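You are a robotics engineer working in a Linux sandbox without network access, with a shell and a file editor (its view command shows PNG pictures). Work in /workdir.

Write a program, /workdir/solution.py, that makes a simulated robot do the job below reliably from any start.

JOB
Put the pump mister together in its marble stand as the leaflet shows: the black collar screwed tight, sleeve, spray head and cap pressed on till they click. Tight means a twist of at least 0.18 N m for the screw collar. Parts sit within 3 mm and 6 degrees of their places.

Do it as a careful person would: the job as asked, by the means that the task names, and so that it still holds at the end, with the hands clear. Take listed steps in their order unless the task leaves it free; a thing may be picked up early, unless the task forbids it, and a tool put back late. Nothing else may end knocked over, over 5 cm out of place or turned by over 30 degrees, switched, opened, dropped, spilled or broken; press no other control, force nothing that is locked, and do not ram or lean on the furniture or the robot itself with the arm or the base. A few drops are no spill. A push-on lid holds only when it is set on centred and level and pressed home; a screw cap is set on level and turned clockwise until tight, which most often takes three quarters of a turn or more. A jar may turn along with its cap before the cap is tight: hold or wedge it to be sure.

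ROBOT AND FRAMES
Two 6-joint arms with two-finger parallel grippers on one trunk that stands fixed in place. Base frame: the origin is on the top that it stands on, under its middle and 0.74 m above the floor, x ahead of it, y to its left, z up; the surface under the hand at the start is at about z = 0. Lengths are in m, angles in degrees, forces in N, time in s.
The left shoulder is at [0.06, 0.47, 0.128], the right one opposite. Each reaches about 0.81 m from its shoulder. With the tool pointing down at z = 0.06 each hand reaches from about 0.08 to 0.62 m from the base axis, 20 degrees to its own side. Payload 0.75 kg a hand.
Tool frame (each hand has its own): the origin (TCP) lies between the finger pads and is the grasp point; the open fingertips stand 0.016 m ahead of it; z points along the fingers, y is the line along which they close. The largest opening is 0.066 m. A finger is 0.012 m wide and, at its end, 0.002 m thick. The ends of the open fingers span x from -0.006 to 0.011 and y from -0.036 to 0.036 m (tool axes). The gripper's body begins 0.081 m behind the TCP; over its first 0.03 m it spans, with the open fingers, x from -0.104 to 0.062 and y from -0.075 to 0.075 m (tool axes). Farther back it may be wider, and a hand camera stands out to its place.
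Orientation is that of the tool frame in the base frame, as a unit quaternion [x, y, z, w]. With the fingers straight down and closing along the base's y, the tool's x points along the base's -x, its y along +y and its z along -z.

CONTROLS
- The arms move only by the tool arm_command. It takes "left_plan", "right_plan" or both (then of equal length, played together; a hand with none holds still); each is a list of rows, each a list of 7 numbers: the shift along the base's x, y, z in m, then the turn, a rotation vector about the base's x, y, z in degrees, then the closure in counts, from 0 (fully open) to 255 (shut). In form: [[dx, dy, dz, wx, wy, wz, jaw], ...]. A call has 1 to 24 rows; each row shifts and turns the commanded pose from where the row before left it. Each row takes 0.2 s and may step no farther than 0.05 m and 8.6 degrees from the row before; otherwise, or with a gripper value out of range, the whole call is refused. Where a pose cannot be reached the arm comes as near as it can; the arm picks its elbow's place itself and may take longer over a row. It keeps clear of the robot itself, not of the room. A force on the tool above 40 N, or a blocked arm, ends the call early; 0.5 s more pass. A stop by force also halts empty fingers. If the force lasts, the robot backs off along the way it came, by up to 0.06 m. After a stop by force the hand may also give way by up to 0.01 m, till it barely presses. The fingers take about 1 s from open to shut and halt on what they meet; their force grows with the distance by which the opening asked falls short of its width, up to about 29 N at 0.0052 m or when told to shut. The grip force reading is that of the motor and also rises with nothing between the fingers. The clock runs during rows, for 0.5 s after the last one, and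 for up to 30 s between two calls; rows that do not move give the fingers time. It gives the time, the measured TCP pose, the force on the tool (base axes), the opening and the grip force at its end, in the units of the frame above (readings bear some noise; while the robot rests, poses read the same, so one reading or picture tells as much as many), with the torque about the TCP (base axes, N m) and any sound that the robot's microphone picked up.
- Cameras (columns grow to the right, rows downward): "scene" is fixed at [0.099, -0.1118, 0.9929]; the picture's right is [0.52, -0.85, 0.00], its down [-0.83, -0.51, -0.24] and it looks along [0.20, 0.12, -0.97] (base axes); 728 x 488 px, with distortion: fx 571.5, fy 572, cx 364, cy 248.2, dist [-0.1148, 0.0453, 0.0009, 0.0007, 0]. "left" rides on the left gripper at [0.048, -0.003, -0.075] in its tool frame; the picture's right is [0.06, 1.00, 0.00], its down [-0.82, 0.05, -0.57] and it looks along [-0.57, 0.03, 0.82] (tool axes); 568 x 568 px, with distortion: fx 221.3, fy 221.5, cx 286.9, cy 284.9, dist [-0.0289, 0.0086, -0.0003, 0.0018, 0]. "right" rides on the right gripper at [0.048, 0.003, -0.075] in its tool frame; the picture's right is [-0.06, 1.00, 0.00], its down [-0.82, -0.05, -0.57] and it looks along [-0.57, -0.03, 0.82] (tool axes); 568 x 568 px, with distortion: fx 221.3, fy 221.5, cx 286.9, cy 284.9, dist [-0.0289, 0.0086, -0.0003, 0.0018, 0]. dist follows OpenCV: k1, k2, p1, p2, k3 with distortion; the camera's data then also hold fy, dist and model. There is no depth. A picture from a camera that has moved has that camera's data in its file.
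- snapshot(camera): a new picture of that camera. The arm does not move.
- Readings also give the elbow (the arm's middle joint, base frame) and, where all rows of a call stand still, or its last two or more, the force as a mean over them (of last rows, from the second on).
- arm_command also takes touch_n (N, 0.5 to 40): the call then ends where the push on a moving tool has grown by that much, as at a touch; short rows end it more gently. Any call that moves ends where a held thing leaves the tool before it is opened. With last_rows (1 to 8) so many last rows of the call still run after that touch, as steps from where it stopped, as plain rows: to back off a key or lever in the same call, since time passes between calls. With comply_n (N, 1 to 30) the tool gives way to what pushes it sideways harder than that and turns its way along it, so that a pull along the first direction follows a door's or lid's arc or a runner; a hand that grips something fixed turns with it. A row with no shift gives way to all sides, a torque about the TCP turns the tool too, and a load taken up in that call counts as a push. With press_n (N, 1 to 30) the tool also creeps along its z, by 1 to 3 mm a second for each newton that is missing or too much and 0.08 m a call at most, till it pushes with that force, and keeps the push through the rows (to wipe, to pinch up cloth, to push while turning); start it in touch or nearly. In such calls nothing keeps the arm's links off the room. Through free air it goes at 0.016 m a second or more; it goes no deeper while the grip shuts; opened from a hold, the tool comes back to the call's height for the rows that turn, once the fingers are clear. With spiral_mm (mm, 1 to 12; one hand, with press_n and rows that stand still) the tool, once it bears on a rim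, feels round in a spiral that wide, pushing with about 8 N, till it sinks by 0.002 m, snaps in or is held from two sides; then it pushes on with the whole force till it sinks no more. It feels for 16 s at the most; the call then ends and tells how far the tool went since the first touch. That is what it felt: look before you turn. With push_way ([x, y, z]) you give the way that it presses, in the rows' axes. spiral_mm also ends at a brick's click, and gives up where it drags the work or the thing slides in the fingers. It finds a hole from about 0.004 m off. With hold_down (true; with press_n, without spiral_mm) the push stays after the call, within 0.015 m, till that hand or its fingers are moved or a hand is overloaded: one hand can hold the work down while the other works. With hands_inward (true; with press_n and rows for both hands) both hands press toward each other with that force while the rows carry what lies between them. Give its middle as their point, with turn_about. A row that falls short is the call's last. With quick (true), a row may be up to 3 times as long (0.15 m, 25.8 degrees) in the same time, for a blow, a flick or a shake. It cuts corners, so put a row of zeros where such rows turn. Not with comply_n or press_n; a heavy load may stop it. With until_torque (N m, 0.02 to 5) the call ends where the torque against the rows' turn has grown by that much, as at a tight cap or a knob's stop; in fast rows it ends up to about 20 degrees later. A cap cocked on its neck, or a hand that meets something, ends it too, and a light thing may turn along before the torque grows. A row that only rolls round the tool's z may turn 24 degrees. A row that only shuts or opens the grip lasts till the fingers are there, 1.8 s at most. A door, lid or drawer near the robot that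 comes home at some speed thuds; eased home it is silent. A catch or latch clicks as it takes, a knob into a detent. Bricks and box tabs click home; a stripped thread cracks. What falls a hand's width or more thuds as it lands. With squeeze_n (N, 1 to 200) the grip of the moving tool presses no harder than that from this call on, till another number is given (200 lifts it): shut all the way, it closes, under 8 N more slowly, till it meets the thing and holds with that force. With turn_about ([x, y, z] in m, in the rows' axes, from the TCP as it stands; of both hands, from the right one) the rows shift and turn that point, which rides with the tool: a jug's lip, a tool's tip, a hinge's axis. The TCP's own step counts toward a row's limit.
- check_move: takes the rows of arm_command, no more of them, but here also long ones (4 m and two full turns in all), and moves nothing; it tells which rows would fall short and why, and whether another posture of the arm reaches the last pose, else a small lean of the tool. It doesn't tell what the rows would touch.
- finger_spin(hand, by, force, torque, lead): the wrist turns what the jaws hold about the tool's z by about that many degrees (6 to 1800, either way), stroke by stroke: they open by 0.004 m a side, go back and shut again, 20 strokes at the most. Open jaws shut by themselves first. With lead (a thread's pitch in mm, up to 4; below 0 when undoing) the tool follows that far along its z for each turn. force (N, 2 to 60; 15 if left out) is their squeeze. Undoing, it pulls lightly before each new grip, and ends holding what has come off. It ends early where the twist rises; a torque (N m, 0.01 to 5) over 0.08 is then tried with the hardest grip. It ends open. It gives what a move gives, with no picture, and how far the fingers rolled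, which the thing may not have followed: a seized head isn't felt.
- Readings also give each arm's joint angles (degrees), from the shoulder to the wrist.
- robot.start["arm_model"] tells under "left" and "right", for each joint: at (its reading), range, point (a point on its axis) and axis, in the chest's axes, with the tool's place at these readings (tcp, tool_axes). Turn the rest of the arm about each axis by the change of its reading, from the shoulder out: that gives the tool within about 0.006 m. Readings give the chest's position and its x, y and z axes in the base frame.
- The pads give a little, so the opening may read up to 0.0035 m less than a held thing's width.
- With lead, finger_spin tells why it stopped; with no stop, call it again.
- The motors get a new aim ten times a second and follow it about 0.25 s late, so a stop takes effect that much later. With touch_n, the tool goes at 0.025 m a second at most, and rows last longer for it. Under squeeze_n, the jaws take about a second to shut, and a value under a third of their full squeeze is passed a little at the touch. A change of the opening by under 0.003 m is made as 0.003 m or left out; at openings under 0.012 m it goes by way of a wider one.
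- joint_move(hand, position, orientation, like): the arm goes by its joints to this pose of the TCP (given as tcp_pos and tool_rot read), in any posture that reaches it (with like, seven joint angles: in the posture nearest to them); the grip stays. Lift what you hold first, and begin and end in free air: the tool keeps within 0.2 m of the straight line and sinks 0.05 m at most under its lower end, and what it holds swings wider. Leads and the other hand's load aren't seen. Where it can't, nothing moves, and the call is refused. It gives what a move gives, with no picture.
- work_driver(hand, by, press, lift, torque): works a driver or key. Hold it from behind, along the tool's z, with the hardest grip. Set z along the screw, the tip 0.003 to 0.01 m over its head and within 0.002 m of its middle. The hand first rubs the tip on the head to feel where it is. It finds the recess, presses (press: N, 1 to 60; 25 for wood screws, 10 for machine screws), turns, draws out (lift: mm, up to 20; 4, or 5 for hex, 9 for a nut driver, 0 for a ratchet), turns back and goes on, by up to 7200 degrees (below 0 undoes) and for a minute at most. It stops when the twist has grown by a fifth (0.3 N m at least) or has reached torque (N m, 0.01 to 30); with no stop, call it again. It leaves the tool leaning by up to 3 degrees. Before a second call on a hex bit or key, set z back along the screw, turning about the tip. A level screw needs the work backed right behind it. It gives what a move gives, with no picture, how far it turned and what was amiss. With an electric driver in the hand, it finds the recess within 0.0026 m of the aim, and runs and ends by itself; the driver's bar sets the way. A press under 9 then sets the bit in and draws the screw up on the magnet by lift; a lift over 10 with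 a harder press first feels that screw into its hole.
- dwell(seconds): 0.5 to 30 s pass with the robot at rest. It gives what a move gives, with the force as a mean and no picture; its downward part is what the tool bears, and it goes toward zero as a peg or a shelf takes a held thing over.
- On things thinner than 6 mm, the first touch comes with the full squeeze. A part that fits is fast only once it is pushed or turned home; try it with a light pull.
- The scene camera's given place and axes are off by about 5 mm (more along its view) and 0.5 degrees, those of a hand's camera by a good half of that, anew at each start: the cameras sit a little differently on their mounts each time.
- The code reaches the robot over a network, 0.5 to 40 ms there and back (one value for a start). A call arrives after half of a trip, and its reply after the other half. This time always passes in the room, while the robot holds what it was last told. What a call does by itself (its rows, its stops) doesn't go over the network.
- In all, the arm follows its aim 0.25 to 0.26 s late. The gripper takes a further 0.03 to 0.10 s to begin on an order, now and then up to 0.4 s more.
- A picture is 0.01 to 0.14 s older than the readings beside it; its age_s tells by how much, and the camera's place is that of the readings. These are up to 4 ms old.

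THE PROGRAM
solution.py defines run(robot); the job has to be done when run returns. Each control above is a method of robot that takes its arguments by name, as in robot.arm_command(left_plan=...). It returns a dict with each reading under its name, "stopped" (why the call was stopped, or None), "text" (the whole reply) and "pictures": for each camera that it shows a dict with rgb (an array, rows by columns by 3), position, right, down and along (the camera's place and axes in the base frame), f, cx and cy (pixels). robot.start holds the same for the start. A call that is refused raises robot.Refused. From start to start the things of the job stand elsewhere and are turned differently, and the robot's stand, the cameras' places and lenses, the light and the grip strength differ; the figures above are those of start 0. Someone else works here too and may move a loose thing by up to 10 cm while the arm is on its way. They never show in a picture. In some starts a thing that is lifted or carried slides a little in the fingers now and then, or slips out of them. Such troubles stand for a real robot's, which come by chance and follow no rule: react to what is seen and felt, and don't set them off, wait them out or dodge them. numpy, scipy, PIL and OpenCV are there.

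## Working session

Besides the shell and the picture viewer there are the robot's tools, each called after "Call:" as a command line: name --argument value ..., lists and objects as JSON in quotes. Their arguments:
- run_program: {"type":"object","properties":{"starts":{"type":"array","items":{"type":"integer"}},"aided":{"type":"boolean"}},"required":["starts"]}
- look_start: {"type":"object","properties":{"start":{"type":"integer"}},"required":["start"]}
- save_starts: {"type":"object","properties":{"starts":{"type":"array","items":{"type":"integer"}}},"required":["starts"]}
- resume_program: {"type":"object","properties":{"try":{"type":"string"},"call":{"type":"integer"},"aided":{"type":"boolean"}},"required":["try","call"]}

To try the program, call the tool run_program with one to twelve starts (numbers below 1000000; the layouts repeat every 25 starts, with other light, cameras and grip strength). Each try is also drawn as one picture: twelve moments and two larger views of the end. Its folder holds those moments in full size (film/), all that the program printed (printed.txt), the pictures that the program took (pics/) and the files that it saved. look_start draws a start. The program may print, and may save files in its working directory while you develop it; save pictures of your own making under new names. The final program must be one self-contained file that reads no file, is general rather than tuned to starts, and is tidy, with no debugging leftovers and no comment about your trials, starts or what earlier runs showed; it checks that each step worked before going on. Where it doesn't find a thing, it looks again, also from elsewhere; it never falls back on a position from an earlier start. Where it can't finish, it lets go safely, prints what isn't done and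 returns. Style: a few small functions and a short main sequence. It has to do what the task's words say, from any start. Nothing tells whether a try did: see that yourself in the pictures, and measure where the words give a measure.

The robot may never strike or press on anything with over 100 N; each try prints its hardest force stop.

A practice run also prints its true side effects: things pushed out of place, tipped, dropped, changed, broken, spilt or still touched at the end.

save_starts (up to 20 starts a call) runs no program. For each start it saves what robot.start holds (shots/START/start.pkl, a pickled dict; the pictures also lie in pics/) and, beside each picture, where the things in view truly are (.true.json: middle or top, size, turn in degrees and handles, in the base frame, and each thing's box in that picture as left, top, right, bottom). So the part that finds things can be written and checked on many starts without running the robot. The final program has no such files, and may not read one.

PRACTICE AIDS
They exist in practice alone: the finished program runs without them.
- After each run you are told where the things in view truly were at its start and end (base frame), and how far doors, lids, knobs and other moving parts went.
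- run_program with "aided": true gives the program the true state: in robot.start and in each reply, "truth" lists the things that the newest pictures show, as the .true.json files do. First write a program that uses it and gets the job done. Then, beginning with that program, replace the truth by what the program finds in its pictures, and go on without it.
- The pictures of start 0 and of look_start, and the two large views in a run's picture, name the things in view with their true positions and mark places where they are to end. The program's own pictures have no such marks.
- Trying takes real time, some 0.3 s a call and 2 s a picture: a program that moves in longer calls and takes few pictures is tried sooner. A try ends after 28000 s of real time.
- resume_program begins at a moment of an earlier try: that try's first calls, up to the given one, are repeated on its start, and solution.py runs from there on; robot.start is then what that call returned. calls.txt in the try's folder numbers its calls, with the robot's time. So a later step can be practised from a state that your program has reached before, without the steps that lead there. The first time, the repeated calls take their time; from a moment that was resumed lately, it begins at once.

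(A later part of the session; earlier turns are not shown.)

```bash
cd /workdir; cat > tab.py <<'E'
import json,glob,pickle,numpy as np
names=["square mister bottle","neck bush","spray pump","screw collar","gold sleeve","spray head","tall mister cap","marble mister stand","mister work board","mister leaflet"]
def truth(s):
    d={}
    for c in ('scene','left','right'):
        for t in json.load(open(f'shots/{s}/pics/000_{c}.true.json'))['things']:
            d[t['name']]=t
    return d
if __name__=='__main__':
    for n in names:
        print('==',n)
        for s in range(40):
            t=truth(s).get(n)
            if t is None: print(s,None); continue
            if s>=25 and n not in names[:1]: continue
            print(s,t['centre'],t['size'],t['yaw'],t['tilt'],t['foot_top_z'],{k:v for k,v in t.items() if k not in('name','centre','size','yaw','tilt','foot_top_z','box')})
    print(set(k for s in range(40) for k in truth(s)))
E
python3 tab.py
```

```text
== square mister bottle
0 [0.207, 0.105, 0.056] [0.044, 0.044, 0.087] -157.0 0 [0.012, 0.099] {}
1 [0.214, 0.062, 0.056] [0.044, 0.044, 0.087] -13.0 0 [0.012, 0.099] {}
2 [0.368, 0.206, 0.044] [0.044, 0.044, 0.087] 169.0 0 [0.0, 0.087] {}
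3 [0.15, 0.066, 0.022] [0.044, 0.044, 0.087] 24.0 90 [0.0, 0.044] {}
4 [0.312, 0.243, 0.022] [0.044, 0.044, 0.087] -146.0 90 [0.0, 0.044] {}
5 [0.21, 0.079, 0.056] [0.044, 0.044, 0.087] -145.0 0 [0.012, 0.099] {}
6 [0.333, 0.198, 0.044] [0.044, 0.044, 0.087] 73.0 0 [0.0, 0.087] {}
7 [0.124, 0.032, 0.022] [0.044, 0.044, 0.087] -137.0 90 [0.0, 0.044] {}
8 [0.303, 0.25, 0.022] [0.044, 0.044, 0.087] 98.0 90 [0.0, 0.044] {}
9 [0.22, 0.093, 0.056] [0.044, 0.044, 0.087] 86.0 0 [0.012, 0.099] {}
10 [0.223, -0.18, 0.056] [0.044, 0.044, 0.087] 68.0 0 [0.012, 0.099] {}
11 [0.234, 0.156, 0.056] [0.044, 0.044, 0.087] 123.0 0 [0.012, 0.099] {}
12 [0.38, 0.237, 0.022] [0.044, 0.044, 0.087] -121.0 90 [0.0, 0.044] {}
13 [0.234, -0.033, 0.056] [0.044, 0.044, 0.087] 118.0 0 [0.012, 0.099] {}
14 [0.322, 0.208, 0.048] [0.044, 0.044, 0.087] 129.0 17 [0.0, 0.096] {}
15 [0.277, 0.157, 0.056] [0.044, 0.044, 0.087] -157.0 0 [0.012, 0.099] {}
16 [0.297, 0.199, 0.044] [0.044, 0.044, 0.087] -99.0 0 [0.0, 0.087] {}
17 [0.328, 0.195, 0.044] [0.044, 0.044, 0.087] -175.0 0 [0.0, 0.087] {}
18 [0.243, 0.059, 0.056] [0.044, 0.044, 0.087] -118.0 0 [0.012, 0.099] {}
19 [0.337, 0.208, 0.048] [0.044, 0.044, 0.087] -41.0 16 [0.0, 0.095] {}
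20 [0.284, 0.237, 0.022] [0.044, 0.044, 0.087] 6.0 90 [0.0, 0.044] {}
21 [0.385, 0.249, 0.022] [0.044, 0.044, 0.087] -162.0 90 [0.0, 0.044] {}
22 [0.244, -0.032, 0.056] [0.044, 0.044, 0.087] -174.0 0 [0.012, 0.099] {}
23 [0.198, 0.219, 0.022] [0.044, 0.044, 0.087] -154.0 90 [0.0, 0.044] {}
24 [0.331, 0.222, 0.044] [0.044, 0.044, 0.087] -64.0 0 [0.0, 0.087] {}
25 [0.207, 0.105, 0.056] [0.044, 0.044, 0.087] -157.0 0 [0.012, 0.099] {}
26 [0.214, 0.062, 0.056] [0.044, 0.044, 0.087] -13.0 0 [0.012, 0.099] {}
27 [0.368, 0.206, 0.044] [0.044, 0.044, 0.087] 169.0 0 [0.0, 0.087] {}
28 [0.15, 0.066, 0.022] [0.044, 0.044, 0.087] 24.0 90 [0.0, 0.044] {}
29 [0.312, 0.243, 0.022] [0.044, 0.044, 0.087] -146.0 90 [0.0, 0.044] {}
30 [0.21, 0.079, 0.056] [0.044, 0.044, 0.087] -145.0 0 [0.012, 0.099] {}
31 [0.333, 0.198, 0.044] [0.044, 0.044, 0.087] 73.0 0 [0.0, 0.087] {}
32 [0.124, 0.032, 0.022] [0.044, 0.044, 0.087] -137.0 90 [0.0, 0.044] {}
33 [0.303, 0.25, 0.022] [0.044, 0.044, 0.087] 98.0 90 [0.0, 0.044] {}
34 [0.22, 0.093, 0.056] [0.044, 0.044, 0.087] 86.0 0 [0.012, 0.099] {}
35 [0.223, -0.18, 0.056] [0.044, 0.044, 0.087] 68.0 0 [0.012, 0.099] {}
36 [0.234, 0.156, 0.056] [0.044, 0.044, 0.087] 123.0 0 [0.012, 0.099] {}
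37 [0.38, 0.237, 0.022] [0.044, 0.044, 0.087] -121.0 90 [0.0, 0.044] {}
38 [0.234, -0.033, 0.056] [0.044, 0.044, 0.087] 118.0 0 [0.012, 0.099] {}
39 [0.323, 0.208, 0.048] [0.044, 0.044, 0.087] 129.0 17 [0.0, 0.096] {}
== neck bush
0 [0.46, 0.159, 0.02] [0.023, 0.023, 0.016] 52.0 0 [0.012, 0.028] {}
1 [0.482, 0.107, 0.02] [0.023, 0.023, 0.016] 78.0 0 [0.012, 0.028] {}
2 [0.342, 0.065, 0.02] [0.023, 0.023, 0.016] -1.0 0 [0.012, 0.028] {}
3 [0.466, 0.049, 0.02] [0.023, 0.023, 0.016] -65.0 0 [0.012, 0.028] {}
4 [0.434, -0.03, 0.02] [0.023, 0.023, 0.016] 100.0 0 [0.012, 0.028] {}
5 [0.415, 0.145, 0.02] [0.023, 0.023, 0.016] -156.0 0 [0.012, 0.028] {}
6 [0.407, 0.027, 0.02] [0.023, 0.023, 0.016] -164.0 0 [0.012, 0.028] {}
7 [0.367, 0.157, 0.02] [0.023, 0.023, 0.016] -103.0 0 [0.012, 0.028] {}
8 [0.48, -0.071, 0.02] [0.023, 0.023, 0.016] -171.0 0 [0.012, 0.028] {}
9 [0.482, 0.037, 0.02] [0.023, 0.023, 0.016] -141.0 0 [0.012, 0.028] {}
10 [0.359, 0.165, 0.02] [0.023, 0.023, 0.016] 107.0 0 [0.012, 0.028] {}
11 [0.479, -0.155, 0.02] [0.023, 0.023, 0.016] -178.0 0 [0.012, 0.028] {}
12 [0.431, 0.114, 0.02] [0.023, 0.023, 0.016] 164.0 0 [0.012, 0.028] {}
13 [0.373, 0.075, 0.02] [0.023, 0.023, 0.016] 93.0 0 [0.012, 0.028] {}
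14 [0.467, 0.126, 0.02] [0.023, 0.023, 0.016] 30.0 0 [0.012, 0.028] {}
15 [0.464, 0.117, 0.02] [0.023, 0.023, 0.016] -84.0 0 [0.012, 0.028] {}
16 [0.37, 0.049, 0.02] [0.023, 0.023, 0.016] -42.0 0 [0.012, 0.028] {}
17 [0.392, 0.159, 0.02] [0.023, 0.023, 0.016] 21.0 0 [0.012, 0.028] {}
18 [0.373, 0.124, 0.02] [0.023, 0.023, 0.016] 111.0 0 [0.012, 0.028] {}
19 [0.465, 0.061, 0.02] [0.023, 0.023, 0.016] -117.0 0 [0.012, 0.028] {}
20 [0.447, 0.107, 0.02] [0.023, 0.023, 0.016] -144.0 0 [0.012, 0.028] {}
21 [0.475, 0.097, 0.02] [0.023, 0.023, 0.016] -124.0 0 [0.012, 0.028] {}
22 [0.464, -0.187, 0.02] [0.023, 0.023, 0.016] -141.0 0 [0.012, 0.028] {}
23 [0.387, 0.15, 0.02] [0.023, 0.023, 0.016] -150.0 0 [0.012, 0.028] {}
24 [0.456, -0.134, 0.02] [0.023, 0.023, 0.016] 95.0 0 [0.012, 0.028] {}
== spray pump
0 [0.425, 0.065, 0.07] [0.02, 0.02, 0.104] 90.0 0 [0.018, 0.122] {}
1 [0.425, 0.065, 0.07] [0.02, 0.02, 0.104] 90.0 0 [0.018, 0.122] {}
2 [0.425, 0.065, 0.07] [0.02, 0.02, 0.104] 90.0 0 [0.018, 0.122] {}
3 [0.425, 0.065, 0.07] [0.02, 0.02, 0.104] 90.0 0 [0.018, 0.122] {}
4 [0.425, 0.065, 0.07] [0.02, 0.02, 0.104] 90.0 0 [0.018, 0.122] {}
5 [0.425, 0.065, 0.07] [0.02, 0.02, 0.104] 90.0 0 [0.018, 0.122] {}
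6 [0.425, 0.065, 0.07] [0.02, 0.02, 0.104] 90.0 0 [0.018, 0.122] {}
7 [0.425, 0.065, 0.07] [0.02, 0.02, 0.104] 90.0 0 [0.018, 0.122] {}
8 [0.425, 0.065, 0.07] [0.02, 0.02, 0.104] 90.0 0 [0.018, 0.122] {}
9 [0.425, 0.065, 0.07] [0.02, 0.02, 0.104] 90.0 0 [0.018, 0.122] {}
10 [0.425, 0.065, 0.07] [0.02, 0.02, 0.104] 90.0 0 [0.018, 0.122] {}
11 [0.425, 0.065, 0.07] [0.02, 0.02, 0.104] 90.0 0 [0.018, 0.122] {}
12 [0.425, 0.065, 0.07] [0.02, 0.02, 0.104] 90.0 0 [0.018, 0.122] {}
13 [0.425, 0.065, 0.07] [0.02, 0.02, 0.104] 90.0 0 [0.018, 0.122] {}
14 [0.425, 0.065, 0.07] [0.02, 0.02, 0.104] 90.0 0 [0.018, 0.122] {}
15 [0.425, 0.065, 0.07] [0.02, 0.02, 0.104] 90.0 0 [0.018, 0.122] {}
16 [0.425, 0.065, 0.07] [0.02, 0.02, 0.104] 90.0 0 [0.018, 0.122] {}
17 [0.425, 0.065, 0.07] [0.02, 0.02, 0.104] 90.0 0 [0.018, 0.122] {}
18 [0.425, 0.065, 0.07] [0.02, 0.02, 0.104] 90.0 0 [0.018, 0.122] {}
19 [0.425, 0.065, 0.07] [0.02, 0.02, 0.104] 90.0 0 [0.018, 0.122] {}
20 [0.425, 0.065, 0.07] [0.02, 0.02, 0.104] 90.0 0 [0.018, 0.122] {}
21 [0.425, 0.065, 0.07] [0.02, 0.02, 0.104] 90.0 0 [0.018, 0.122] {}
22 [0.425, 0.065, 0.07] [0.02, 0.02, 0.104] 90.0 0 [0.018, 0.122] {}
23 [0.425, 0.065, 0.07] [0.02, 0.02, 0.104] 90.0 0 [0.018, 0.122] {}
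24 [0.425, 0.065, 0.07] [0.02, 0.02, 0.104] 90.0 0 [0.018, 0.122] {}
== screw collar
0 [0.215, -0.268, 0.027] [0.029, 0.029, 0.03] 134.0 0 [0.012, 0.042] {}
1 [0.228, -0.25, 0.027] [0.029, 0.029, 0.03] 67.0 0 [0.012, 0.042] {}
2 [0.224, -0.262, 0.027] [0.029, 0.029, 0.03] 151.0 0 [0.012, 0.042] {}
3 [0.165, -0.227, 0.015] [0.029, 0.029, 0.03] -85.0 90 [-0.005, 0.034] {}
4 [0.282, 0.087, 0.027] [0.029, 0.029, 0.03] 49.0 0 [0.012, 0.042] {}
5 [0.433, -0.341, 0.015] [0.029, 0.029, 0.03] 27.0 0 [0.0, 0.03] {}
6 [0.24, -0.2, 0.027] [0.029, 0.029, 0.03] -155.0 0 [0.012, 0.042] {}
7 [0.169, -0.268, 0.014] [0.029, 0.029, 0.03] 92.0 90 [-0.004, 0.032] {}
8 [0.248, -0.245, 0.027] [0.029, 0.029, 0.03] 16.0 0 [0.012, 0.042] {}
9 [0.168, -0.081, 0.015] [0.029, 0.029, 0.03] 80.0 90 [-0.001, 0.03] {}
10 [0.42, -0.322, 0.015] [0.029, 0.029, 0.03] -131.0 0 [0.0, 0.03] {}
11 [0.329, -0.334, 0.014] [0.029, 0.029, 0.03] 178.0 90 [-0.004, 0.032] {}
12 [0.242, -0.163, 0.027] [0.029, 0.029, 0.03] 161.0 0 [0.012, 0.042] {}
13 [0.251, -0.169, 0.027] [0.029, 0.029, 0.03] 167.0 0 [0.012, 0.042] {}
14 [0.243, 0.003, 0.027] [0.029, 0.029, 0.03] 117.0 0 [0.012, 0.042] {}
15 [0.244, -0.211, 0.027] [0.029, 0.029, 0.03] -17.0 0 [0.012, 0.042] {}
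16 [0.232, -0.25, 0.027] [0.029, 0.029, 0.03] 17.0 0 [0.012, 0.042] {}
17 [0.234, -0.092, 0.027] [0.029, 0.029, 0.03] -90.0 0 [0.012, 0.042] {}
18 [0.261, -0.26, 0.027] [0.029, 0.029, 0.03] 168.0 0 [0.012, 0.042] {}
19 [0.366, -0.349, 0.015] [0.029, 0.029, 0.03] -15.0 0 [0.0, 0.03] {}
20 [0.26, -0.342, 0.015] [0.029, 0.029, 0.03] -54.0 0 [0.0, 0.03] {}
21 [0.22, -0.174, 0.027] [0.029, 0.029, 0.03] -88.0 0 [0.012, 0.042] {}
22 [0.412, -0.334, 0.015] [0.029, 0.029, 0.03] 41.0 0 [0.0, 0.03] {}
23 [0.328, -0.333, 0.015] [0.029, 0.029, 0.03] 9.0 90 [-0.005, 0.034] {}
24 [0.206, -0.195, 0.027] [0.029, 0.029, 0.03] 159.0 0 [0.012, 0.042] {}
== gold sleeve
0 [0.439, -0.011, 0.03] [0.04, 0.04, 0.036] -76.0 0 [0.012, 0.048] {}
1 [0.448, -0.108, 0.03] [0.04, 0.04, 0.036] 97.0 0 [0.012, 0.048] {}
2 [0.451, -0.125, 0.03] [0.04, 0.04, 0.036] -112.0 0 [0.012, 0.048] {}
3 [0.359, -0.162, 0.03] [0.04, 0.04, 0.036] -6.0 0 [0.012, 0.048] {}
4 [0.377, 0.041, 0.03] [0.04, 0.04, 0.036] 178.0 0 [0.012, 0.048] {}
5 [0.457, -0.094, 0.03] [0.04, 0.04, 0.036] 138.0 0 [0.012, 0.048] {}
6 [0.456, -0.166, 0.03] [0.04, 0.04, 0.036] 84.0 0 [0.012, 0.048] {}
7 [0.447, -0.046, 0.03] [0.04, 0.04, 0.036] -60.0 0 [0.012, 0.048] {}
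8 [0.434, -0.023, 0.03] [0.04, 0.04, 0.036] 85.0 0 [0.012, 0.048] {}
9 [0.385, -0.183, 0.03] [0.04, 0.04, 0.036] 134.0 0 [0.012, 0.048] {}
10 [0.341, -0.183, 0.03] [0.04, 0.04, 0.036] -146.0 0 [0.012, 0.048] {}
11 [0.455, -0.08, 0.03] [0.04, 0.04, 0.036] 34.0 0 [0.012, 0.048] {}
12 [0.439, -0.08, 0.03] [0.04, 0.04, 0.036] 113.0 0 [0.012, 0.048] {}
13 [0.383, -0.24, 0.03] [0.04, 0.04, 0.036] 110.0 0 [0.012, 0.048] {}
14 [0.368, -0.166, 0.03] [0.04, 0.04, 0.036] 179.0 0 [0.012, 0.048] {}
15 [0.464, -0.064, 0.03] [0.04, 0.04, 0.036] 7.0 0 [0.012, 0.048] {}
16 [0.393, -0.232, 0.03] [0.04, 0.04, 0.036] 33.0 0 [0.012, 0.048] {}
17 [0.342, -0.218, 0.03] [0.04, 0.04, 0.036] -104.0 0 [0.012, 0.048] {}
18 [0.36, 0.039, 0.03] [0.04, 0.04, 0.036] -106.0 0 [0.012, 0.048] {}
19 [0.349, -0.191, 0.03] [0.04, 0.04, 0.036] -8.0 0 [0.012, 0.048] {}
20 [0.423, -0.219, 0.03] [0.04, 0.04, 0.036] 157.0 0 [0.012, 0.048] {}
21 [0.363, -0.247, 0.03] [0.04, 0.04, 0.036] -152.0 0 [0.012, 0.048] {}
22 [0.452, -0.1, 0.03] [0.04, 0.04, 0.036] -151.0 0 [0.012, 0.048] {}
23 [0.468, -0.269, 0.03] [0.04, 0.04, 0.036] -78.0 0 [0.012, 0.048] {}
24 [0.446, -0.253, 0.03] [0.04, 0.04, 0.036] 173.0 0 [0.012, 0.048] {}
== spray head
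0 [0.223, -0.028, 0.02] [0.015, 0.015, 0.016] 119.0 0 [0.012, 0.028] {}
1 [0.215, -0.029, 0.02] [0.015, 0.015, 0.016] 151.0 0 [0.012, 0.028] {}
2 [0.296, -0.16, 0.02] [0.015, 0.015, 0.016] 134.0 0 [0.012, 0.028] {}
3 [0.269, -0.218, 0.02] [0.015, 0.015, 0.016] -54.0 0 [0.012, 0.028] {}
4 [0.299, -0.323, 0.008] [0.015, 0.015, 0.016] 105.0 0 [0.0, 0.016] {}
5 [0.291, -0.321, 0.008] [0.015, 0.015, 0.016] -127.0 0 [0.0, 0.016] {}
6 [0.229, -0.105, 0.02] [0.015, 0.015, 0.016] 173.0 0 [0.012, 0.028] {}
7 [0.384, -0.337, 0.008] [0.015, 0.015, 0.016] 43.0 0 [0.0, 0.016] {}
8 [0.305, 0.059, 0.02] [0.015, 0.015, 0.016] -24.0 0 [0.012, 0.028] {}
9 [0.236, -0.195, 0.02] [0.015, 0.015, 0.016] -118.0 0 [0.012, 0.028] {}
10 [0.212, -0.089, 0.02] [0.015, 0.015, 0.016] -179.0 0 [0.012, 0.028] {}
11 [0.164, -0.057, 0.008] [0.015, 0.015, 0.016] 155.0 180 [0.0, 0.016] {}
12 [0.433, -0.308, 0.008] [0.015, 0.015, 0.016] 170.0 0 [0.0, 0.016] {}
13 [0.206, -0.26, 0.02] [0.015, 0.015, 0.016] 16.0 0 [0.012, 0.028] {}
14 [0.312, 0.062, 0.02] [0.015, 0.015, 0.016] 60.0 0 [0.012, 0.028] {}
15 [0.21, -0.122, 0.02] [0.015, 0.015, 0.016] -65.0 0 [0.012, 0.028] {}
16 [0.239, -0.348, 0.007] [0.015, 0.015, 0.016] -173.0 90 [-0.001, 0.016] {}
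17 [0.278, -0.35, 0.008] [0.015, 0.015, 0.016] -77.0 0 [0.0, 0.016] {}
18 [0.225, -0.078, 0.02] [0.015, 0.015, 0.016] 124.0 0 [0.012, 0.028] {}
19 [0.197, -0.248, 0.008] [0.015, 0.015, 0.016] -142.0 0 [0.0, 0.016] {}
20 [0.215, -0.125, 0.02] [0.015, 0.015, 0.016] -94.0 0 [0.012, 0.028] {}
21 [0.415, -0.299, 0.008] [0.015, 0.015, 0.016] -47.0 0 [0.0, 0.016] {}
22 [0.252, -0.276, 0.02] [0.015, 0.015, 0.016] -57.0 0 [0.012, 0.028] {}
23 [0.414, -0.342, 0.008] [0.015, 0.015, 0.016] 30.0 0 [0.0, 0.016] {}
24 [0.462, -0.321, 0.008] [0.015, 0.015, 0.016] -3.0 0 [0.0, 0.016] {}
== tall mister cap
0 [0.342, -0.179, 0.041] [0.04, 0.04, 0.057] 119.0 0 [0.012, 0.069] {}
1 [0.47, -0.036, 0.041] [0.04, 0.04, 0.057] -106.0 0 [0.012, 0.069] {}
2 [0.403, 0.117, 0.041] [0.04, 0.04, 0.057] -60.0 0 [0.012, 0.069] {}
3 [0.445, -0.18, 0.041] [0.04, 0.04, 0.057] -155.0 0 [0.012, 0.069] {}
4 [0.38, -0.16, 0.041] [0.04, 0.04, 0.057] 71.0 0 [0.012, 0.069] {}
5 [0.323, -0.172, 0.041] [0.04, 0.04, 0.057] -153.0 0 [0.012, 0.069] {}
6 [0.36, -0.181, 0.041] [0.04, 0.04, 0.057] 36.0 0 [0.012, 0.069] {}
7 [0.471, -0.121, 0.041] [0.04, 0.04, 0.057] -83.0 0 [0.012, 0.069] {}
8 [0.38, -0.235, 0.041] [0.04, 0.04, 0.057] -96.0 0 [0.012, 0.069] {}
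9 [0.46, -0.138, 0.041] [0.04, 0.04, 0.057] 152.0 0 [0.012, 0.069] {}
10 [0.452, -0.133, 0.041] [0.04, 0.04, 0.057] 166.0 0 [0.012, 0.069] {}
11 [0.39, -0.202, 0.041] [0.04, 0.04, 0.057] -11.0 0 [0.012, 0.069] {}
12 [0.316, -0.204, 0.041] [0.04, 0.04, 0.057] 31.0 0 [0.012, 0.069] {}
13 [0.388, 0.157, 0.041] [0.04, 0.04, 0.057] -52.0 0 [0.012, 0.069] {}
14 [0.453, -0.047, 0.041] [0.04, 0.04, 0.057] -138.0 0 [0.012, 0.069] {}
15 [0.317, -0.165, 0.041] [0.04, 0.04, 0.057] -6.0 0 [0.012, 0.069] {}
16 [0.326, -0.163, 0.041] [0.04, 0.04, 0.057] -18.0 0 [0.012, 0.069] {}
17 [0.459, -0.273, 0.041] [0.04, 0.04, 0.057] -179.0 0 [0.012, 0.069] {}
18 [0.43, -0.158, 0.041] [0.04, 0.04, 0.057] 81.0 0 [0.012, 0.069] {}
19 [0.36, 0.055, 0.041] [0.04, 0.04, 0.057] -162.0 0 [0.012, 0.069] {}
20 [0.342, -0.228, 0.041] [0.04, 0.04, 0.057] -135.0 0 [0.012, 0.069] {}
21 [0.342, 0.122, 0.041] [0.04, 0.04, 0.057] -54.0 0 [0.012, 0.069] {}
22 [0.448, -0.029, 0.041] [0.04, 0.04, 0.057] 24.0 0 [0.012, 0.069] {}
23 [0.481, 0.055, 0.041] [0.04, 0.04, 0.057] 90.0 0 [0.012, 0.069] {}
24 [0.449, -0.059, 0.041] [0.04, 0.04, 0.057] -98.0 0 [0.012, 0.069] {}
== marble mister stand
0 [0.34, -0.06, 0.03] [0.12, 0.12, 0.036] -90.0 0 [0.012, 0.048] {}
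1 [0.34, -0.06, 0.03] [0.12, 0.12, 0.036] -90.0 0 [0.012, 0.048] {}
2 [0.34, -0.06, 0.03] [0.12, 0.12, 0.036] -90.0 0 [0.012, 0.048] {}
3 [0.34, -0.06, 0.03] [0.12, 0.12, 0.036] -90.0 0 [0.012, 0.048] {}
4 [0.34, -0.06, 0.03] [0.12, 0.12, 0.036] -90.0 0 [0.012, 0.048] {}
5 [0.34, -0.06, 0.03] [0.12, 0.12, 0.036] -90.0 0 [0.012, 0.048] {}
6 [0.34, -0.06, 0.03] [0.12, 0.12, 0.036] -90.0 0 [0.012, 0.048] {}
7 [0.34, -0.06, 0.03] [0.12, 0.12, 0.036] -90.0 0 [0.012, 0.048] {}
8 [0.34, -0.06, 0.03] [0.12, 0.12, 0.036] -90.0 0 [0.012, 0.048] {}
9 [0.34, -0.06, 0.03] [0.12, 0.12, 0.036] -90.0 0 [0.012, 0.048] {}
10 [0.34, -0.06, 0.03] [0.12, 0.12, 0.036] -90.0 0 [0.012, 0.048] {}
11 [0.34, -0.06, 0.03] [0.12, 0.12, 0.036] -90.0 0 [0.012, 0.048] {}
12 [0.34, -0.06, 0.03] [0.12, 0.12, 0.036] -90.0 0 [0.012, 0.048] {}
13 [0.34, -0.06, 0.03] [0.12, 0.12, 0.036] -90.0 0 [0.012, 0.048] {}
14 [0.34, -0.06, 0.03] [0.12, 0.12, 0.036] -90.0 0 [0.012, 0.048] {}
15 [0.34, -0.06, 0.03] [0.12, 0.12, 0.036] -90.0 0 [0.012, 0.048] {}
16 [0.34, -0.06, 0.03] [0.12, 0.12, 0.036] -90.0 0 [0.012, 0.048] {}
17 [0.34, -0.06, 0.03] [0.12, 0.12, 0.036] -90.0 0 [0.012, 0.048] {}
18 [0.34, -0.06, 0.03] [0.12, 0.12, 0.036] -90.0 0 [0.012, 0.048] {}
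19 [0.34, -0.06, 0.03] [0.12, 0.12, 0.036] -90.0 0 [0.012, 0.048] {}
20 [0.34, -0.06, 0.03] [0.12, 0.12, 0.036] -90.0 0 [0.012, 0.048] {}
21 [0.34, -0.06, 0.03] [0.12, 0.12, 0.036] -90.0 0 [0.012, 0.048] {}
22 [0.34, -0.06, 0.03] [0.12, 0.12, 0.036] -90.0 0 [0.012, 0.048] {}
23 [0.34, -0.06, 0.03] [0.12, 0.12, 0.036] -90.0 0 [0.012, 0.048] {}
24 [0.34, -0.06, 0.03] [0.12, 0.12, 0.036] -90.0 0 [0.012, 0.048] {}
== mister work board
0 [0.35, -0.06, 0.049] [0.46, 0.29, 0.098] -90.0 0 [0.0, 0.098] {}
1 [0.35, -0.06, 0.049] [0.46, 0.29, 0.098] -90.0 0 [0.0, 0.098] {}
2 [0.35, -0.06, 0.049] [0.46, 0.29, 0.098] -90.0 0 [0.0, 0.098] {}
3 [0.35, -0.06, 0.049] [0.46, 0.29, 0.098] -90.0 0 [0.0, 0.098] {}
4 [0.35, -0.06, 0.049] [0.46, 0.29, 0.098] -90.0 0 [0.0, 0.098] {}
5 [0.35, -0.06, 0.049] [0.46, 0.29, 0.098] -90.0 0 [0.0, 0.098] {}
6 [0.35, -0.06, 0.049] [0.46, 0.29, 0.098] -90.0 0 [0.0, 0.098] {}
7 [0.35, -0.06, 0.049] [0.46, 0.29, 0.098] -90.0 0 [0.0, 0.098] {}
8 [0.35, -0.06, 0.049] [0.46, 0.29, 0.098] -90.0 0 [0.0, 0.098] {}
9 [0.35, -0.06, 0.049] [0.46, 0.29, 0.098] -90.0 0 [0.0, 0.098] {}
10 [0.35, -0.06, 0.049] [0.46, 0.29, 0.098] -90.0 0 [0.0, 0.098] {}
11 [0.35, -0.06, 0.049] [0.46, 0.29, 0.098] -90.0 0 [0.0, 0.098] {}
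12 [0.35, -0.06, 0.049] [0.46, 0.29, 0.098] -90.0 0 [0.0, 0.098] {}
13 [0.35, -0.06, 0.049] [0.46, 0.29, 0.098] -90.0 0 [0.0, 0.098] {}
14 [0.35, -0.06, 0.049] [0.46, 0.29, 0.098] -90.0 0 [0.0, 0.098] {}
15 [0.35, -0.06, 0.049] [0.46, 0.29, 0.098] -90.0 0 [0.0, 0.098] {}
16 [0.35, -0.06, 0.049] [0.46, 0.29, 0.098] -90.0 0 [0.0, 0.098] {}
17 [0.35, -0.06, 0.049] [0.46, 0.29, 0.098] -90.0 0 [0.0, 0.098] {}
18 [0.35, -0.06, 0.049] [0.46, 0.29, 0.098] -90.0 0 [0.0, 0.098] {}
19 [0.35, -0.06, 0.049] [0.46, 0.29, 0.098] -90.0 0 [0.0, 0.098] {}
20 [0.35, -0.06, 0.049] [0.46, 0.29, 0.098] -90.0 0 [0.0, 0.098] {}
21 [0.35, -0.06, 0.049] [0.46, 0.29, 0.098] -90.0 0 [0.0, 0.098] {}
22 [0.35, -0.06, 0.049] [0.46, 0.29, 0.098] -90.0 0 [0.0, 0.098] {}
23 [0.35, -0.06, 0.049] [0.46, 0.29, 0.098] -90.0 0 [0.0, 0.098] {}
24 [0.35, -0.06, 0.049] [0.46, 0.29, 0.098] -90.0 0 [0.0, 0.098] {}
== mister leaflet
0 [0.609, -0.074, 0.133] [0.42, 0.193, 0.265] -90.0 0 [0.0, 0.265] {}
1 [0.61, -0.06, 0.133] [0.42, 0.193, 0.265] -90.0 0 [0.0, 0.265] {}
2 [0.61, -0.06, 0.133] [0.42, 0.193, 0.265] -90.0 0 [0.0, 0.265] {}
3 [0.61, -0.06, 0.133] [0.42, 0.193, 0.265] -90.0 0 [0.0, 0.265] {}
4 [0.61, -0.06, 0.133] [0.42, 0.193, 0.265] -90.0 0 [0.0, 0.265] {}
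5 [0.61, -0.06, 0.133] [0.42, 0.193, 0.265] -90.0 0 [0.0, 0.265] {}
6 [0.616, -0.066, 0.133] [0.42, 0.193, 0.265] -90.0 0 [0.0, 0.265] {}
7 [0.61, -0.06, 0.133] [0.42, 0.193, 0.265] -90.0 0 [0.0, 0.265] {}
8 [0.615, -0.073, 0.133] [0.42, 0.193, 0.265] -90.0 0 [0.0, 0.265] {}
9 [0.614, -0.051, 0.133] [0.42, 0.193, 0.265] -90.0 0 [0.0, 0.265] {}
10 [0.615, -0.079, 0.133] [0.42, 0.193, 0.265] -90.0 0 [0.0, 0.265] {}
11 [0.608, -0.069, 0.133] [0.42, 0.193, 0.265] -90.0 0 [0.0, 0.265] {}
12 [0.61, -0.06, 0.133] [0.42, 0.193, 0.265] -90.0 0 [0.0, 0.265] {}
13 [0.61, -0.06, 0.133] [0.42, 0.193, 0.265] -90.0 0 [0.0, 0.265] {}
14 [0.614, -0.044, 0.133] [0.42, 0.193, 0.265] -91.0 0 [0.0, 0.265] {}
15 [0.61, -0.06, 0.133] [0.42, 0.193, 0.265] -90.0 0 [0.0, 0.265] {}
16 [0.613, -0.09, 0.133] [0.42, 0.193, 0.265] -90.0 0 [0.0, 0.265] {}
17 [0.611, -0.061, 0.133] [0.42, 0.193, 0.265] -90.0 0 [0.0, 0.265] {}
18 [0.61, -0.06, 0.133] [0.42, 0.193, 0.265] -90.0 0 [0.0, 0.265] {}
19 [0.609, -0.045, 0.133] [0.42, 0.193, 0.265] -90.0 0 [0.0, 0.265] {}
20 [0.61, -0.06, 0.133] [0.42, 0.193, 0.265] -90.0 0 [0.0, 0.265] {}
21 [0.611, -0.058, 0.133] [0.42, 0.193, 0.265] -90.0 0 [0.0, 0.265] {}
22 [0.612, -0.053, 0.133] [0.42, 0.193, 0.265] -90.0 0 [0.0, 0.265] {}
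23 [0.615, -0.073, 0.133] [0.42, 0.193, 0.265] -90.0 0 [0.0, 0.265] {}
24 [0.609, -0.11, 0.133] [0.42, 0.193, 0.265] -90.0 0 [0.0, 0.265] {}
{'screw collar', 'neck bush', 'mister leaflet', 'mister work board', 'tall mister cap', 'black sock tray', 'spray head', 'marble mister stand', 'square mister bottle', 'gold sleeve', 'spray pump'}
```

```bash
cd /workdir; python3 -c "
import pickle,numpy as np,cv2
out=[]
best=[]
for s in range(40):
    st=pickle.load(open(f'shots/{s}/start.pkl','rb'))
    p=st['pictures']['scene']
    print(s,p['position'],p['along'],p['f'],p['rgb'].shape,'|',st['pictures']['left']['f'],st['pictures']['left']['rgb'].shape, st['left_tcp_pos'],st['right_tcp_pos'],st['chest position'])
"
```

```text
0 [ 0.099  -0.1118  0.9929] [ 0.2032  0.1246 -0.9712] 571.5 (488, 728, 3) | 221.3 (568, 568, 3) [0.3186, 0.1521, 0.2351] [0.3217, -0.1444, 0.2351] [-0.0001, 0.0001, 0.1279]
1 [-0.2111  0.5182  0.5026] [ 0.5917 -0.7086 -0.3845] 592.7 (488, 728, 3) | 221.3 (568, 568, 3) [0.3381, 0.1007, 0.2695] [0.323, -0.1413, 0.2355] [-0.0, -0.0, 0.1281]
2 [ 0.0033 -0.0926  1.2759] [ 0.266   0.0922 -0.9596] 592.7 (488, 728, 3) | 221.3 (568, 568, 3) [0.3143, 0.1601, 0.2355] [0.3424, -0.0836, 0.234] [0.0001, 0.0, 0.1281]
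3 [-0.0834 -0.1488  0.9384] [ 0.4227  0.1822 -0.8878] 578.4 (488, 728, 3) | 221.3 (568, 568, 3) [0.3427, 0.0821, 0.2633] [0.3076, -0.173, 0.2357] [-0.0001, 0.0, 0.1279]
4 [ 0.1498 -0.5732  0.7616] [ 0.1927  0.6192 -0.7612] 481.2 (488, 728, 3) | 221.3 (568, 568, 3) [0.3222, 0.1435, 0.2351] [0.2744, -0.0898, 0.2825] [-0.0002, 0.0001, 0.1279]
5 [-0.0605 -0.1581  0.9618] [ 0.3986  0.1218 -0.909 ] 562.7 (488, 728, 3) | 221.3 (568, 568, 3) [0.2685, 0.1061, 0.2903] [0.3584, -0.2126, 0.2358] [-0.0, -0.0002, 0.128]
6 [0.1266 0.0348 0.9736] [ 0.1756 -0.0884 -0.9805] 473.7 (488, 728, 3) | 221.3 (568, 568, 3) [0.3217, 0.1445, 0.2351] [0.3561, -0.2159, 0.2354] [0.0001, -0.0001, 0.1282]
7 [ 0.1181 -0.2172  0.9793] [ 0.1728  0.2229 -0.9594] 553.7 (488, 728, 3) | 221.3 (568, 568, 3) [0.3363, 0.1056, 0.2347] [0.2999, -0.1849, 0.259] [-0.0, -0.0001, 0.128]
8 [-0.0046 -0.0917  0.9518] [ 0.3669  0.1179 -0.9228] 592.7 (488, 728, 3) | 221.3 (568, 568, 3) [0.3331, 0.117, 0.2711] [0.3272, -0.1302, 0.2354] [0.0002, -0.0001, 0.1281]
9 [ 0.1017 -0.1106  0.9769] [ 0.2252  0.1412 -0.964 ] 592.7 (488, 728, 3) | 221.3 (568, 568, 3) [0.3352, 0.1079, 0.2345] [0.3072, -0.1731, 0.2356] [-0.0001, -0.0, 0.1281]
10 [-0.2327  0.5454  0.399 ] [ 0.6228 -0.7351 -0.2679] 592.7 (488, 728, 3) | 221.3 (568, 568, 3) [0.3478, 0.0589, 0.2337] [0.3663, -0.3431, 0.2366] [0.0001, 0.0, 0.128]
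11 [-0.4845  0.7184  0.6114] [ 0.6597 -0.6528 -0.3723] 592.7 (488, 728, 3) | 221.3 (568, 568, 3) [0.3241, 0.1405, 0.2634] [0.3254, -0.1361, 0.2715] [0.0001, 0.0, 0.1282]
12 [-0.2182  1.0661  1.2241] [ 0.3049 -0.6746 -0.6723] 592.7 (488, 728, 3) | 221.3 (568, 568, 3) [0.3364, 0.105, 0.235] [0.3286, -0.1293, 0.2351] [0.0001, -0.0001, 0.1279]
13 [ 0.0589 -0.1225  0.9699] [ 0.2517  0.0989 -0.9627] 515.7 (488, 728, 3) | 221.3 (568, 568, 3) [0.334, 0.1136, 0.255] [0.308, -0.1722, 0.2357] [-0.0, 0.0001, 0.1282]
14 [0.1449 0.7827 0.3866] [ 0.2034 -0.9438 -0.2606] 592.7 (488, 728, 3) | 221.3 (568, 568, 3) [0.3177, 0.1529, 0.2353] [0.3147, -0.1605, 0.2352] [0.0, -0.0001, 0.1281]
15 [ 0.1175 -0.0189  0.9768] [ 0.1875  0.0165 -0.9821] 566.8 (488, 728, 3) | 221.3 (568, 568, 3) [0.2627, 0.1201, 0.2906] [0.3084, -0.1705, 0.2358] [0.0001, 0.0001, 0.1277]
16 [ 0.0098 -0.0726  0.9575] [ 0.3298  0.0949 -0.9393] 578.7 (488, 728, 3) | 221.3 (568, 568, 3) [0.2772, 0.081, 0.2848] [0.3193, -0.1491, 0.2352] [-0.0, -0.0001, 0.1278]
17 [ 0.1207 -0.7365  0.6016] [ 0.2194  0.7631 -0.6079] 543.4 (488, 728, 3) | 221.3 (568, 568, 3) [0.3487, 0.0533, 0.2338] [0.3161, -0.1559, 0.2357] [-0.0, -0.0, 0.1279]
18 [-0.2065 -0.0305  1.2425] [ 0.4487 -0.0222 -0.8934] 592.7 (488, 728, 3) | 221.3 (568, 568, 3) [0.3259, 0.1356, 0.2712] [0.3283, -0.1279, 0.2353] [-0.0, 0.0001, 0.1281]
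19 [0.0606 0.0603 0.9576] [ 0.2509 -0.108  -0.962 ] 509.9 (488, 728, 3) | 221.3 (568, 568, 3) [0.307, 0.1737, 0.2623] [0.3376, -0.102, 0.2348] [0.0001, -0.0001, 0.128]
20 [-0.2335  0.4403  0.6079] [ 0.5964 -0.5806 -0.5543] 570.4 (488, 728, 3) | 221.3 (568, 568, 3) [0.3426, 0.0813, 0.2586] [0.3054, -0.1768, 0.2691] [0.0, -0.0001, 0.128]
21 [ 0.1119 -0.2554  0.9528] [ 0.224   0.272  -0.9359] 487.7 (488, 728, 3) | 221.3 (568, 568, 3) [0.3204, 0.1475, 0.2356] [0.2714, -0.099, 0.2802] [0.0, 0.0001, 0.128]
22 [-0.2245  0.3717  0.6457] [ 0.6372 -0.5514 -0.5385] 592.7 (488, 728, 3) | 221.3 (568, 568, 3) [0.3284, 0.1291, 0.2619] [0.3083, -0.171, 0.2739] [0.0002, -0.0, 0.128]
23 [ 0.1033 -0.2264  0.9929] [ 0.2146  0.2472 -0.9449] 592.7 (488, 728, 3) | 221.3 (568, 568, 3) [0.3327, 0.1163, 0.2348] [0.3159, -0.1568, 0.271] [0.0001, -0.0, 0.1279]
24 [ 0.1286 -0.8398  0.328 ] [ 0.2526  0.9353 -0.2479] 592.7 (488, 728, 3) | 221.3 (568, 568, 3) [0.318, 0.1523, 0.2601] [0.3189, -0.1503, 0.2355] [0.0001, 0.0001, 0.128]
25 [ 0.0068 -0.0952  0.9727] [ 0.3071  0.0938 -0.947 ] 541.8 (488, 728, 3) | 221.3 (568, 568, 3) [0.338, 0.1007, 0.2559] [0.3073, -0.1735, 0.236] [-0.0001, 0.0002, 0.1279]
26 [ 0.1077 -0.2418  0.9742] [ 0.1794  0.2746 -0.9447] 588.9 (488, 728, 3) | 221.3 (568, 568, 3) [0.3404, 0.092, 0.2343] [0.3136, -0.1617, 0.2357] [0.0002, 0.0, 0.1279]
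27 [-0.0338 -0.1567  1.2589] [ 0.288   0.142  -0.9471] 592.7 (488, 728, 3) | 221.3 (568, 568, 3) [0.292, 0.1998, 0.3086] [0.346, -0.07, 0.2336] [0.0001, 0.0, 0.1281]
28 [-0.3028 -0.6221  0.4703] [ 0.6773  0.6379 -0.3664] 592.7 (488, 728, 3) | 221.3 (568, 568, 3) [0.3476, 0.0583, 0.2341] [0.3871, -0.2569, 0.2353] [0.0, -0.0001, 0.1279]
29 [0.0202 0.0784 0.9444] [ 0.3343 -0.1021 -0.9369] 571.6 (488, 728, 3) | 221.3 (568, 568, 3) [0.3059, 0.177, 0.2579] [0.3341, -0.1119, 0.2345] [0.0001, 0.0001, 0.128]
30 [-0.233   0.3898  0.6636] [ 0.6012 -0.5473 -0.5822] 592.7 (488, 728, 3) | 221.3 (568, 568, 3) [0.345, 0.0705, 0.2338] [0.305, -0.1776, 0.2355] [-0.0002, 0.0, 0.1279]
31 [ 0.0169 -0.1494  0.9254] [ 0.3327  0.1957 -0.9225] 569.2 (488, 728, 3) | 221.3 (568, 568, 3) [0.3305, 0.1234, 0.2603] [0.3178, -0.1527, 0.2788] [-0.0, 0.0, 0.1281]
32 [ 0.0143 -0.0688  0.9755] [ 0.2589  0.0033 -0.9659] 481.9 (488, 728, 3) | 221.3 (568, 568, 3) [0.325, 0.1367, 0.2353] [0.306, -0.1749, 0.2358] [0.0001, -0.0001, 0.1282]
33 [-0.2738  0.5356  0.4777] [ 0.6596 -0.6506 -0.3763] 592.7 (488, 728, 3) | 221.3 (568, 568, 3) [0.3264, 0.1349, 0.2807] [0.331, -0.1206, 0.2351] [-0.0001, -0.0001, 0.128]
34 [-0.0094 -0.122   0.9474] [ 0.3524  0.1481 -0.9241] 574.6 (488, 728, 3) | 221.3 (568, 568, 3) [0.3353, 0.1083, 0.2347] [0.3195, -0.1492, 0.2595] [-0.0, -0.0001, 0.128]
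35 [-0.2243 -0.6368  1.1073] [ 0.4663  0.4585 -0.7566] 592.7 (488, 728, 3) | 221.3 (568, 568, 3) [0.2824, 0.061, 0.2647] [0.3065, -0.2846, 0.3329] [0.0, 0.0001, 0.128]
36 [-0.17    0.5637  0.4554] [ 0.567  -0.7441 -0.3533] 592.7 (488, 728, 3) | 221.3 (568, 568, 3) [0.3291, 0.1259, 0.2351] [0.3025, -0.1821, 0.2778] [-0.0002, -0.0001, 0.128]
37 [ 0.0331 -0.0326  0.9835] [ 0.2849  0.0492 -0.9573] 582.5 (488, 728, 3) | 221.3 (568, 568, 3) [0.3308, 0.1216, 0.2353] [0.3223, -0.1442, 0.2567] [-0.0002, -0.0, 0.1281]
38 [-0.1935  0.5388  0.5204] [ 0.5474 -0.7358 -0.3987] 592.7 (488, 728, 3) | 221.3 (568, 568, 3) [0.3425, 0.0836, 0.2343] [0.3097, -0.1691, 0.2358] [0.0002, 0.0, 0.128]
39 [-0.2706 -0.4866  0.3914] [ 0.7145  0.6426 -0.2766] 592.7 (488, 728, 3) | 221.3 (568, 568, 3) [0.331, 0.1197, 0.2348] [0.2705, -0.1017, 0.2777] [0.0, 0.0001, 0.128]
```

Call:
look_start --start 14

```text
clock: 0.0
left_tcp_pos: [0.3177, 0.1529, 0.2353]
left_tool_rot: [0.002, 1.0, 0.005, -0.005]
left_ft_force: [0.7, 0.2, 0.1]
left_ft_torque: [-0.01, -0.01, 0.0]
left_finger_gap: 0.066
left_finger_force: 0.0
left_joint angles: [50.9, 10.4, 0.0, 75.3, 0.1, 95.2, 50.5]
left_elbow: [0.1308, 0.3829, 0.4121]
right_tcp_pos: [0.3147, -0.1605, 0.2352]
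right_tool_rot: [-0.003, 1.0, -0.007, -0.004]
right_ft_force: [-0.4, 0.2, -0.3]
right_ft_torque: [0.0, 0.0, 0.03]
right_finger_gap: 0.066
right_finger_force: 0.1
right_joint angles: [50.6, 8.8, 0.0, 77.5, -0.1, 94.7, 50.3]
right_elbow: [0.1269, -0.3891, 0.4148]
chest position: [0.0, -0.0001, 0.1281]
chest axes: [[1.0, 0.0004, 0.0], [-0.0004, 1.0, 0.0], [0.0, 0.0, 1.0]]
pictures: runs/003_start14/pics/000_scene.png, runs/003_start14/pics/000_right.png, runs/003_start14/pics/000_left.png
```

```bash
cd /workdir; python3 -c "
from PIL import Image
W=Image.new('RGB',(728+568*2,568))
W.paste(Image.open('runs/003_start14/pics/000_scene.png'),(0,0))
W.paste(Image.open('runs/003_start14/pics/000_left.png'),(728,0))
W.paste(Image.open('runs/003_start14/pics/000_right.png'),(728+568,0))
W.save('v/a.png')
im=Image.open('shots/5/pics/000_scene.png').crop((290,0,580,210)).resize((1450,1050),Image.LANCZOS).save('v/b.png')
"
```

```text
(no output)
```

View /workdir/v/a.png

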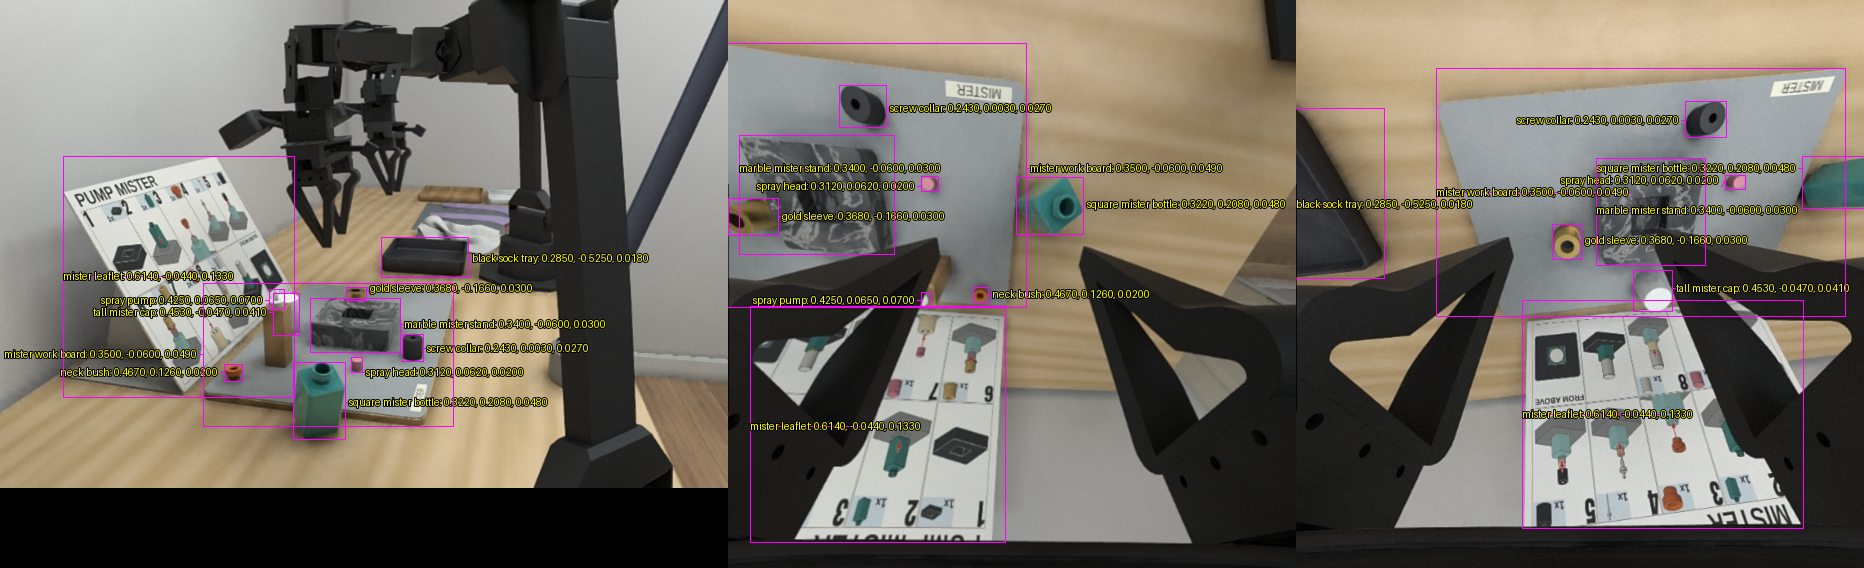

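```bash
cd /workdir; cat > solution.py <<'E'
import os, sys, time, pickle
import numpy as np
from scipy.spatial.transform import Rotation as Rot

def pose(r, h):
    return np.array(r[h+'_tcp_pos']), Rot.from_quat(r[h+'_tool_rot'])

DOWN = Rot.from_quat([0,1,0,0])
def run(robot):
    print(os.getcwd(), os.listdir('.'), os.path.exists('/workdir/tab.py'), sys.version)
    print([a for a in dir(robot) if not a.startswith('_')])
    last = robot.start
    print(last.keys())
    print(last.get('truth'))
    def go(h, p, R, jaw=0, **kw):
        nonlocal last
        p0, R0 = pose(last, h)
        d = np.array(p)-p0; w = (R*R0.inv()).as_rotvec(degrees=True)
        n = int(max(1, np.ceil(np.linalg.norm(d)/0.03), np.ceil(np.linalg.norm(w)/7)))
        rows = [[*(d/n), *(w/n), jaw]]*n
        t=time.time()
        last = robot.arm_command(**{h+'_plan': [[float(x) for x in r] for r in rows]}, **kw)
        p1, R1 = pose(last, h)
        print('go', h, p, 'err mm', np.round((p1-p)*1000,1), 'deg', np.round((R1*R.inv()).as_rotvec(degrees=True),2), last['clock'], last[h+'_ft_force'], list(last.get('pictures',{})), round(time.time()-t,2))
    go('left', [0.25,0.25,0.25], DOWN)
    print(last['text'])
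    print(last.keys())
    for i in range(3):
        r = robot.arm_command(left_plan=[[0,0,0,0,0,0,0]])
        print('zero', r['left_tcp_pos'], r['left_tool_rot'], r['clock'])
    last = r
    R = Rot.from_euler('y',-25,degrees=True)*DOWN
    go('right', [0.44,-0.16,0.22], R)
    t=time.time(); r=robot.snapshot(camera='right'); print(time.time()-t, r.keys(), r['text'])
    go('right', [0.44,0.02,0.22], R)
    robot.snapshot(camera='right')
    go('right', [0.44,0.02,0.12], R)
    robot.snapshot(camera='right')
    go('right', [0.44,-0.08,0.13], R)
    robot.snapshot(camera='right')
    go('right', [0.44,-0.18,0.13], R)
    r=robot.snapshot(camera='right')
    print(r.get('truth'))
E
```

```text
(no output)
```

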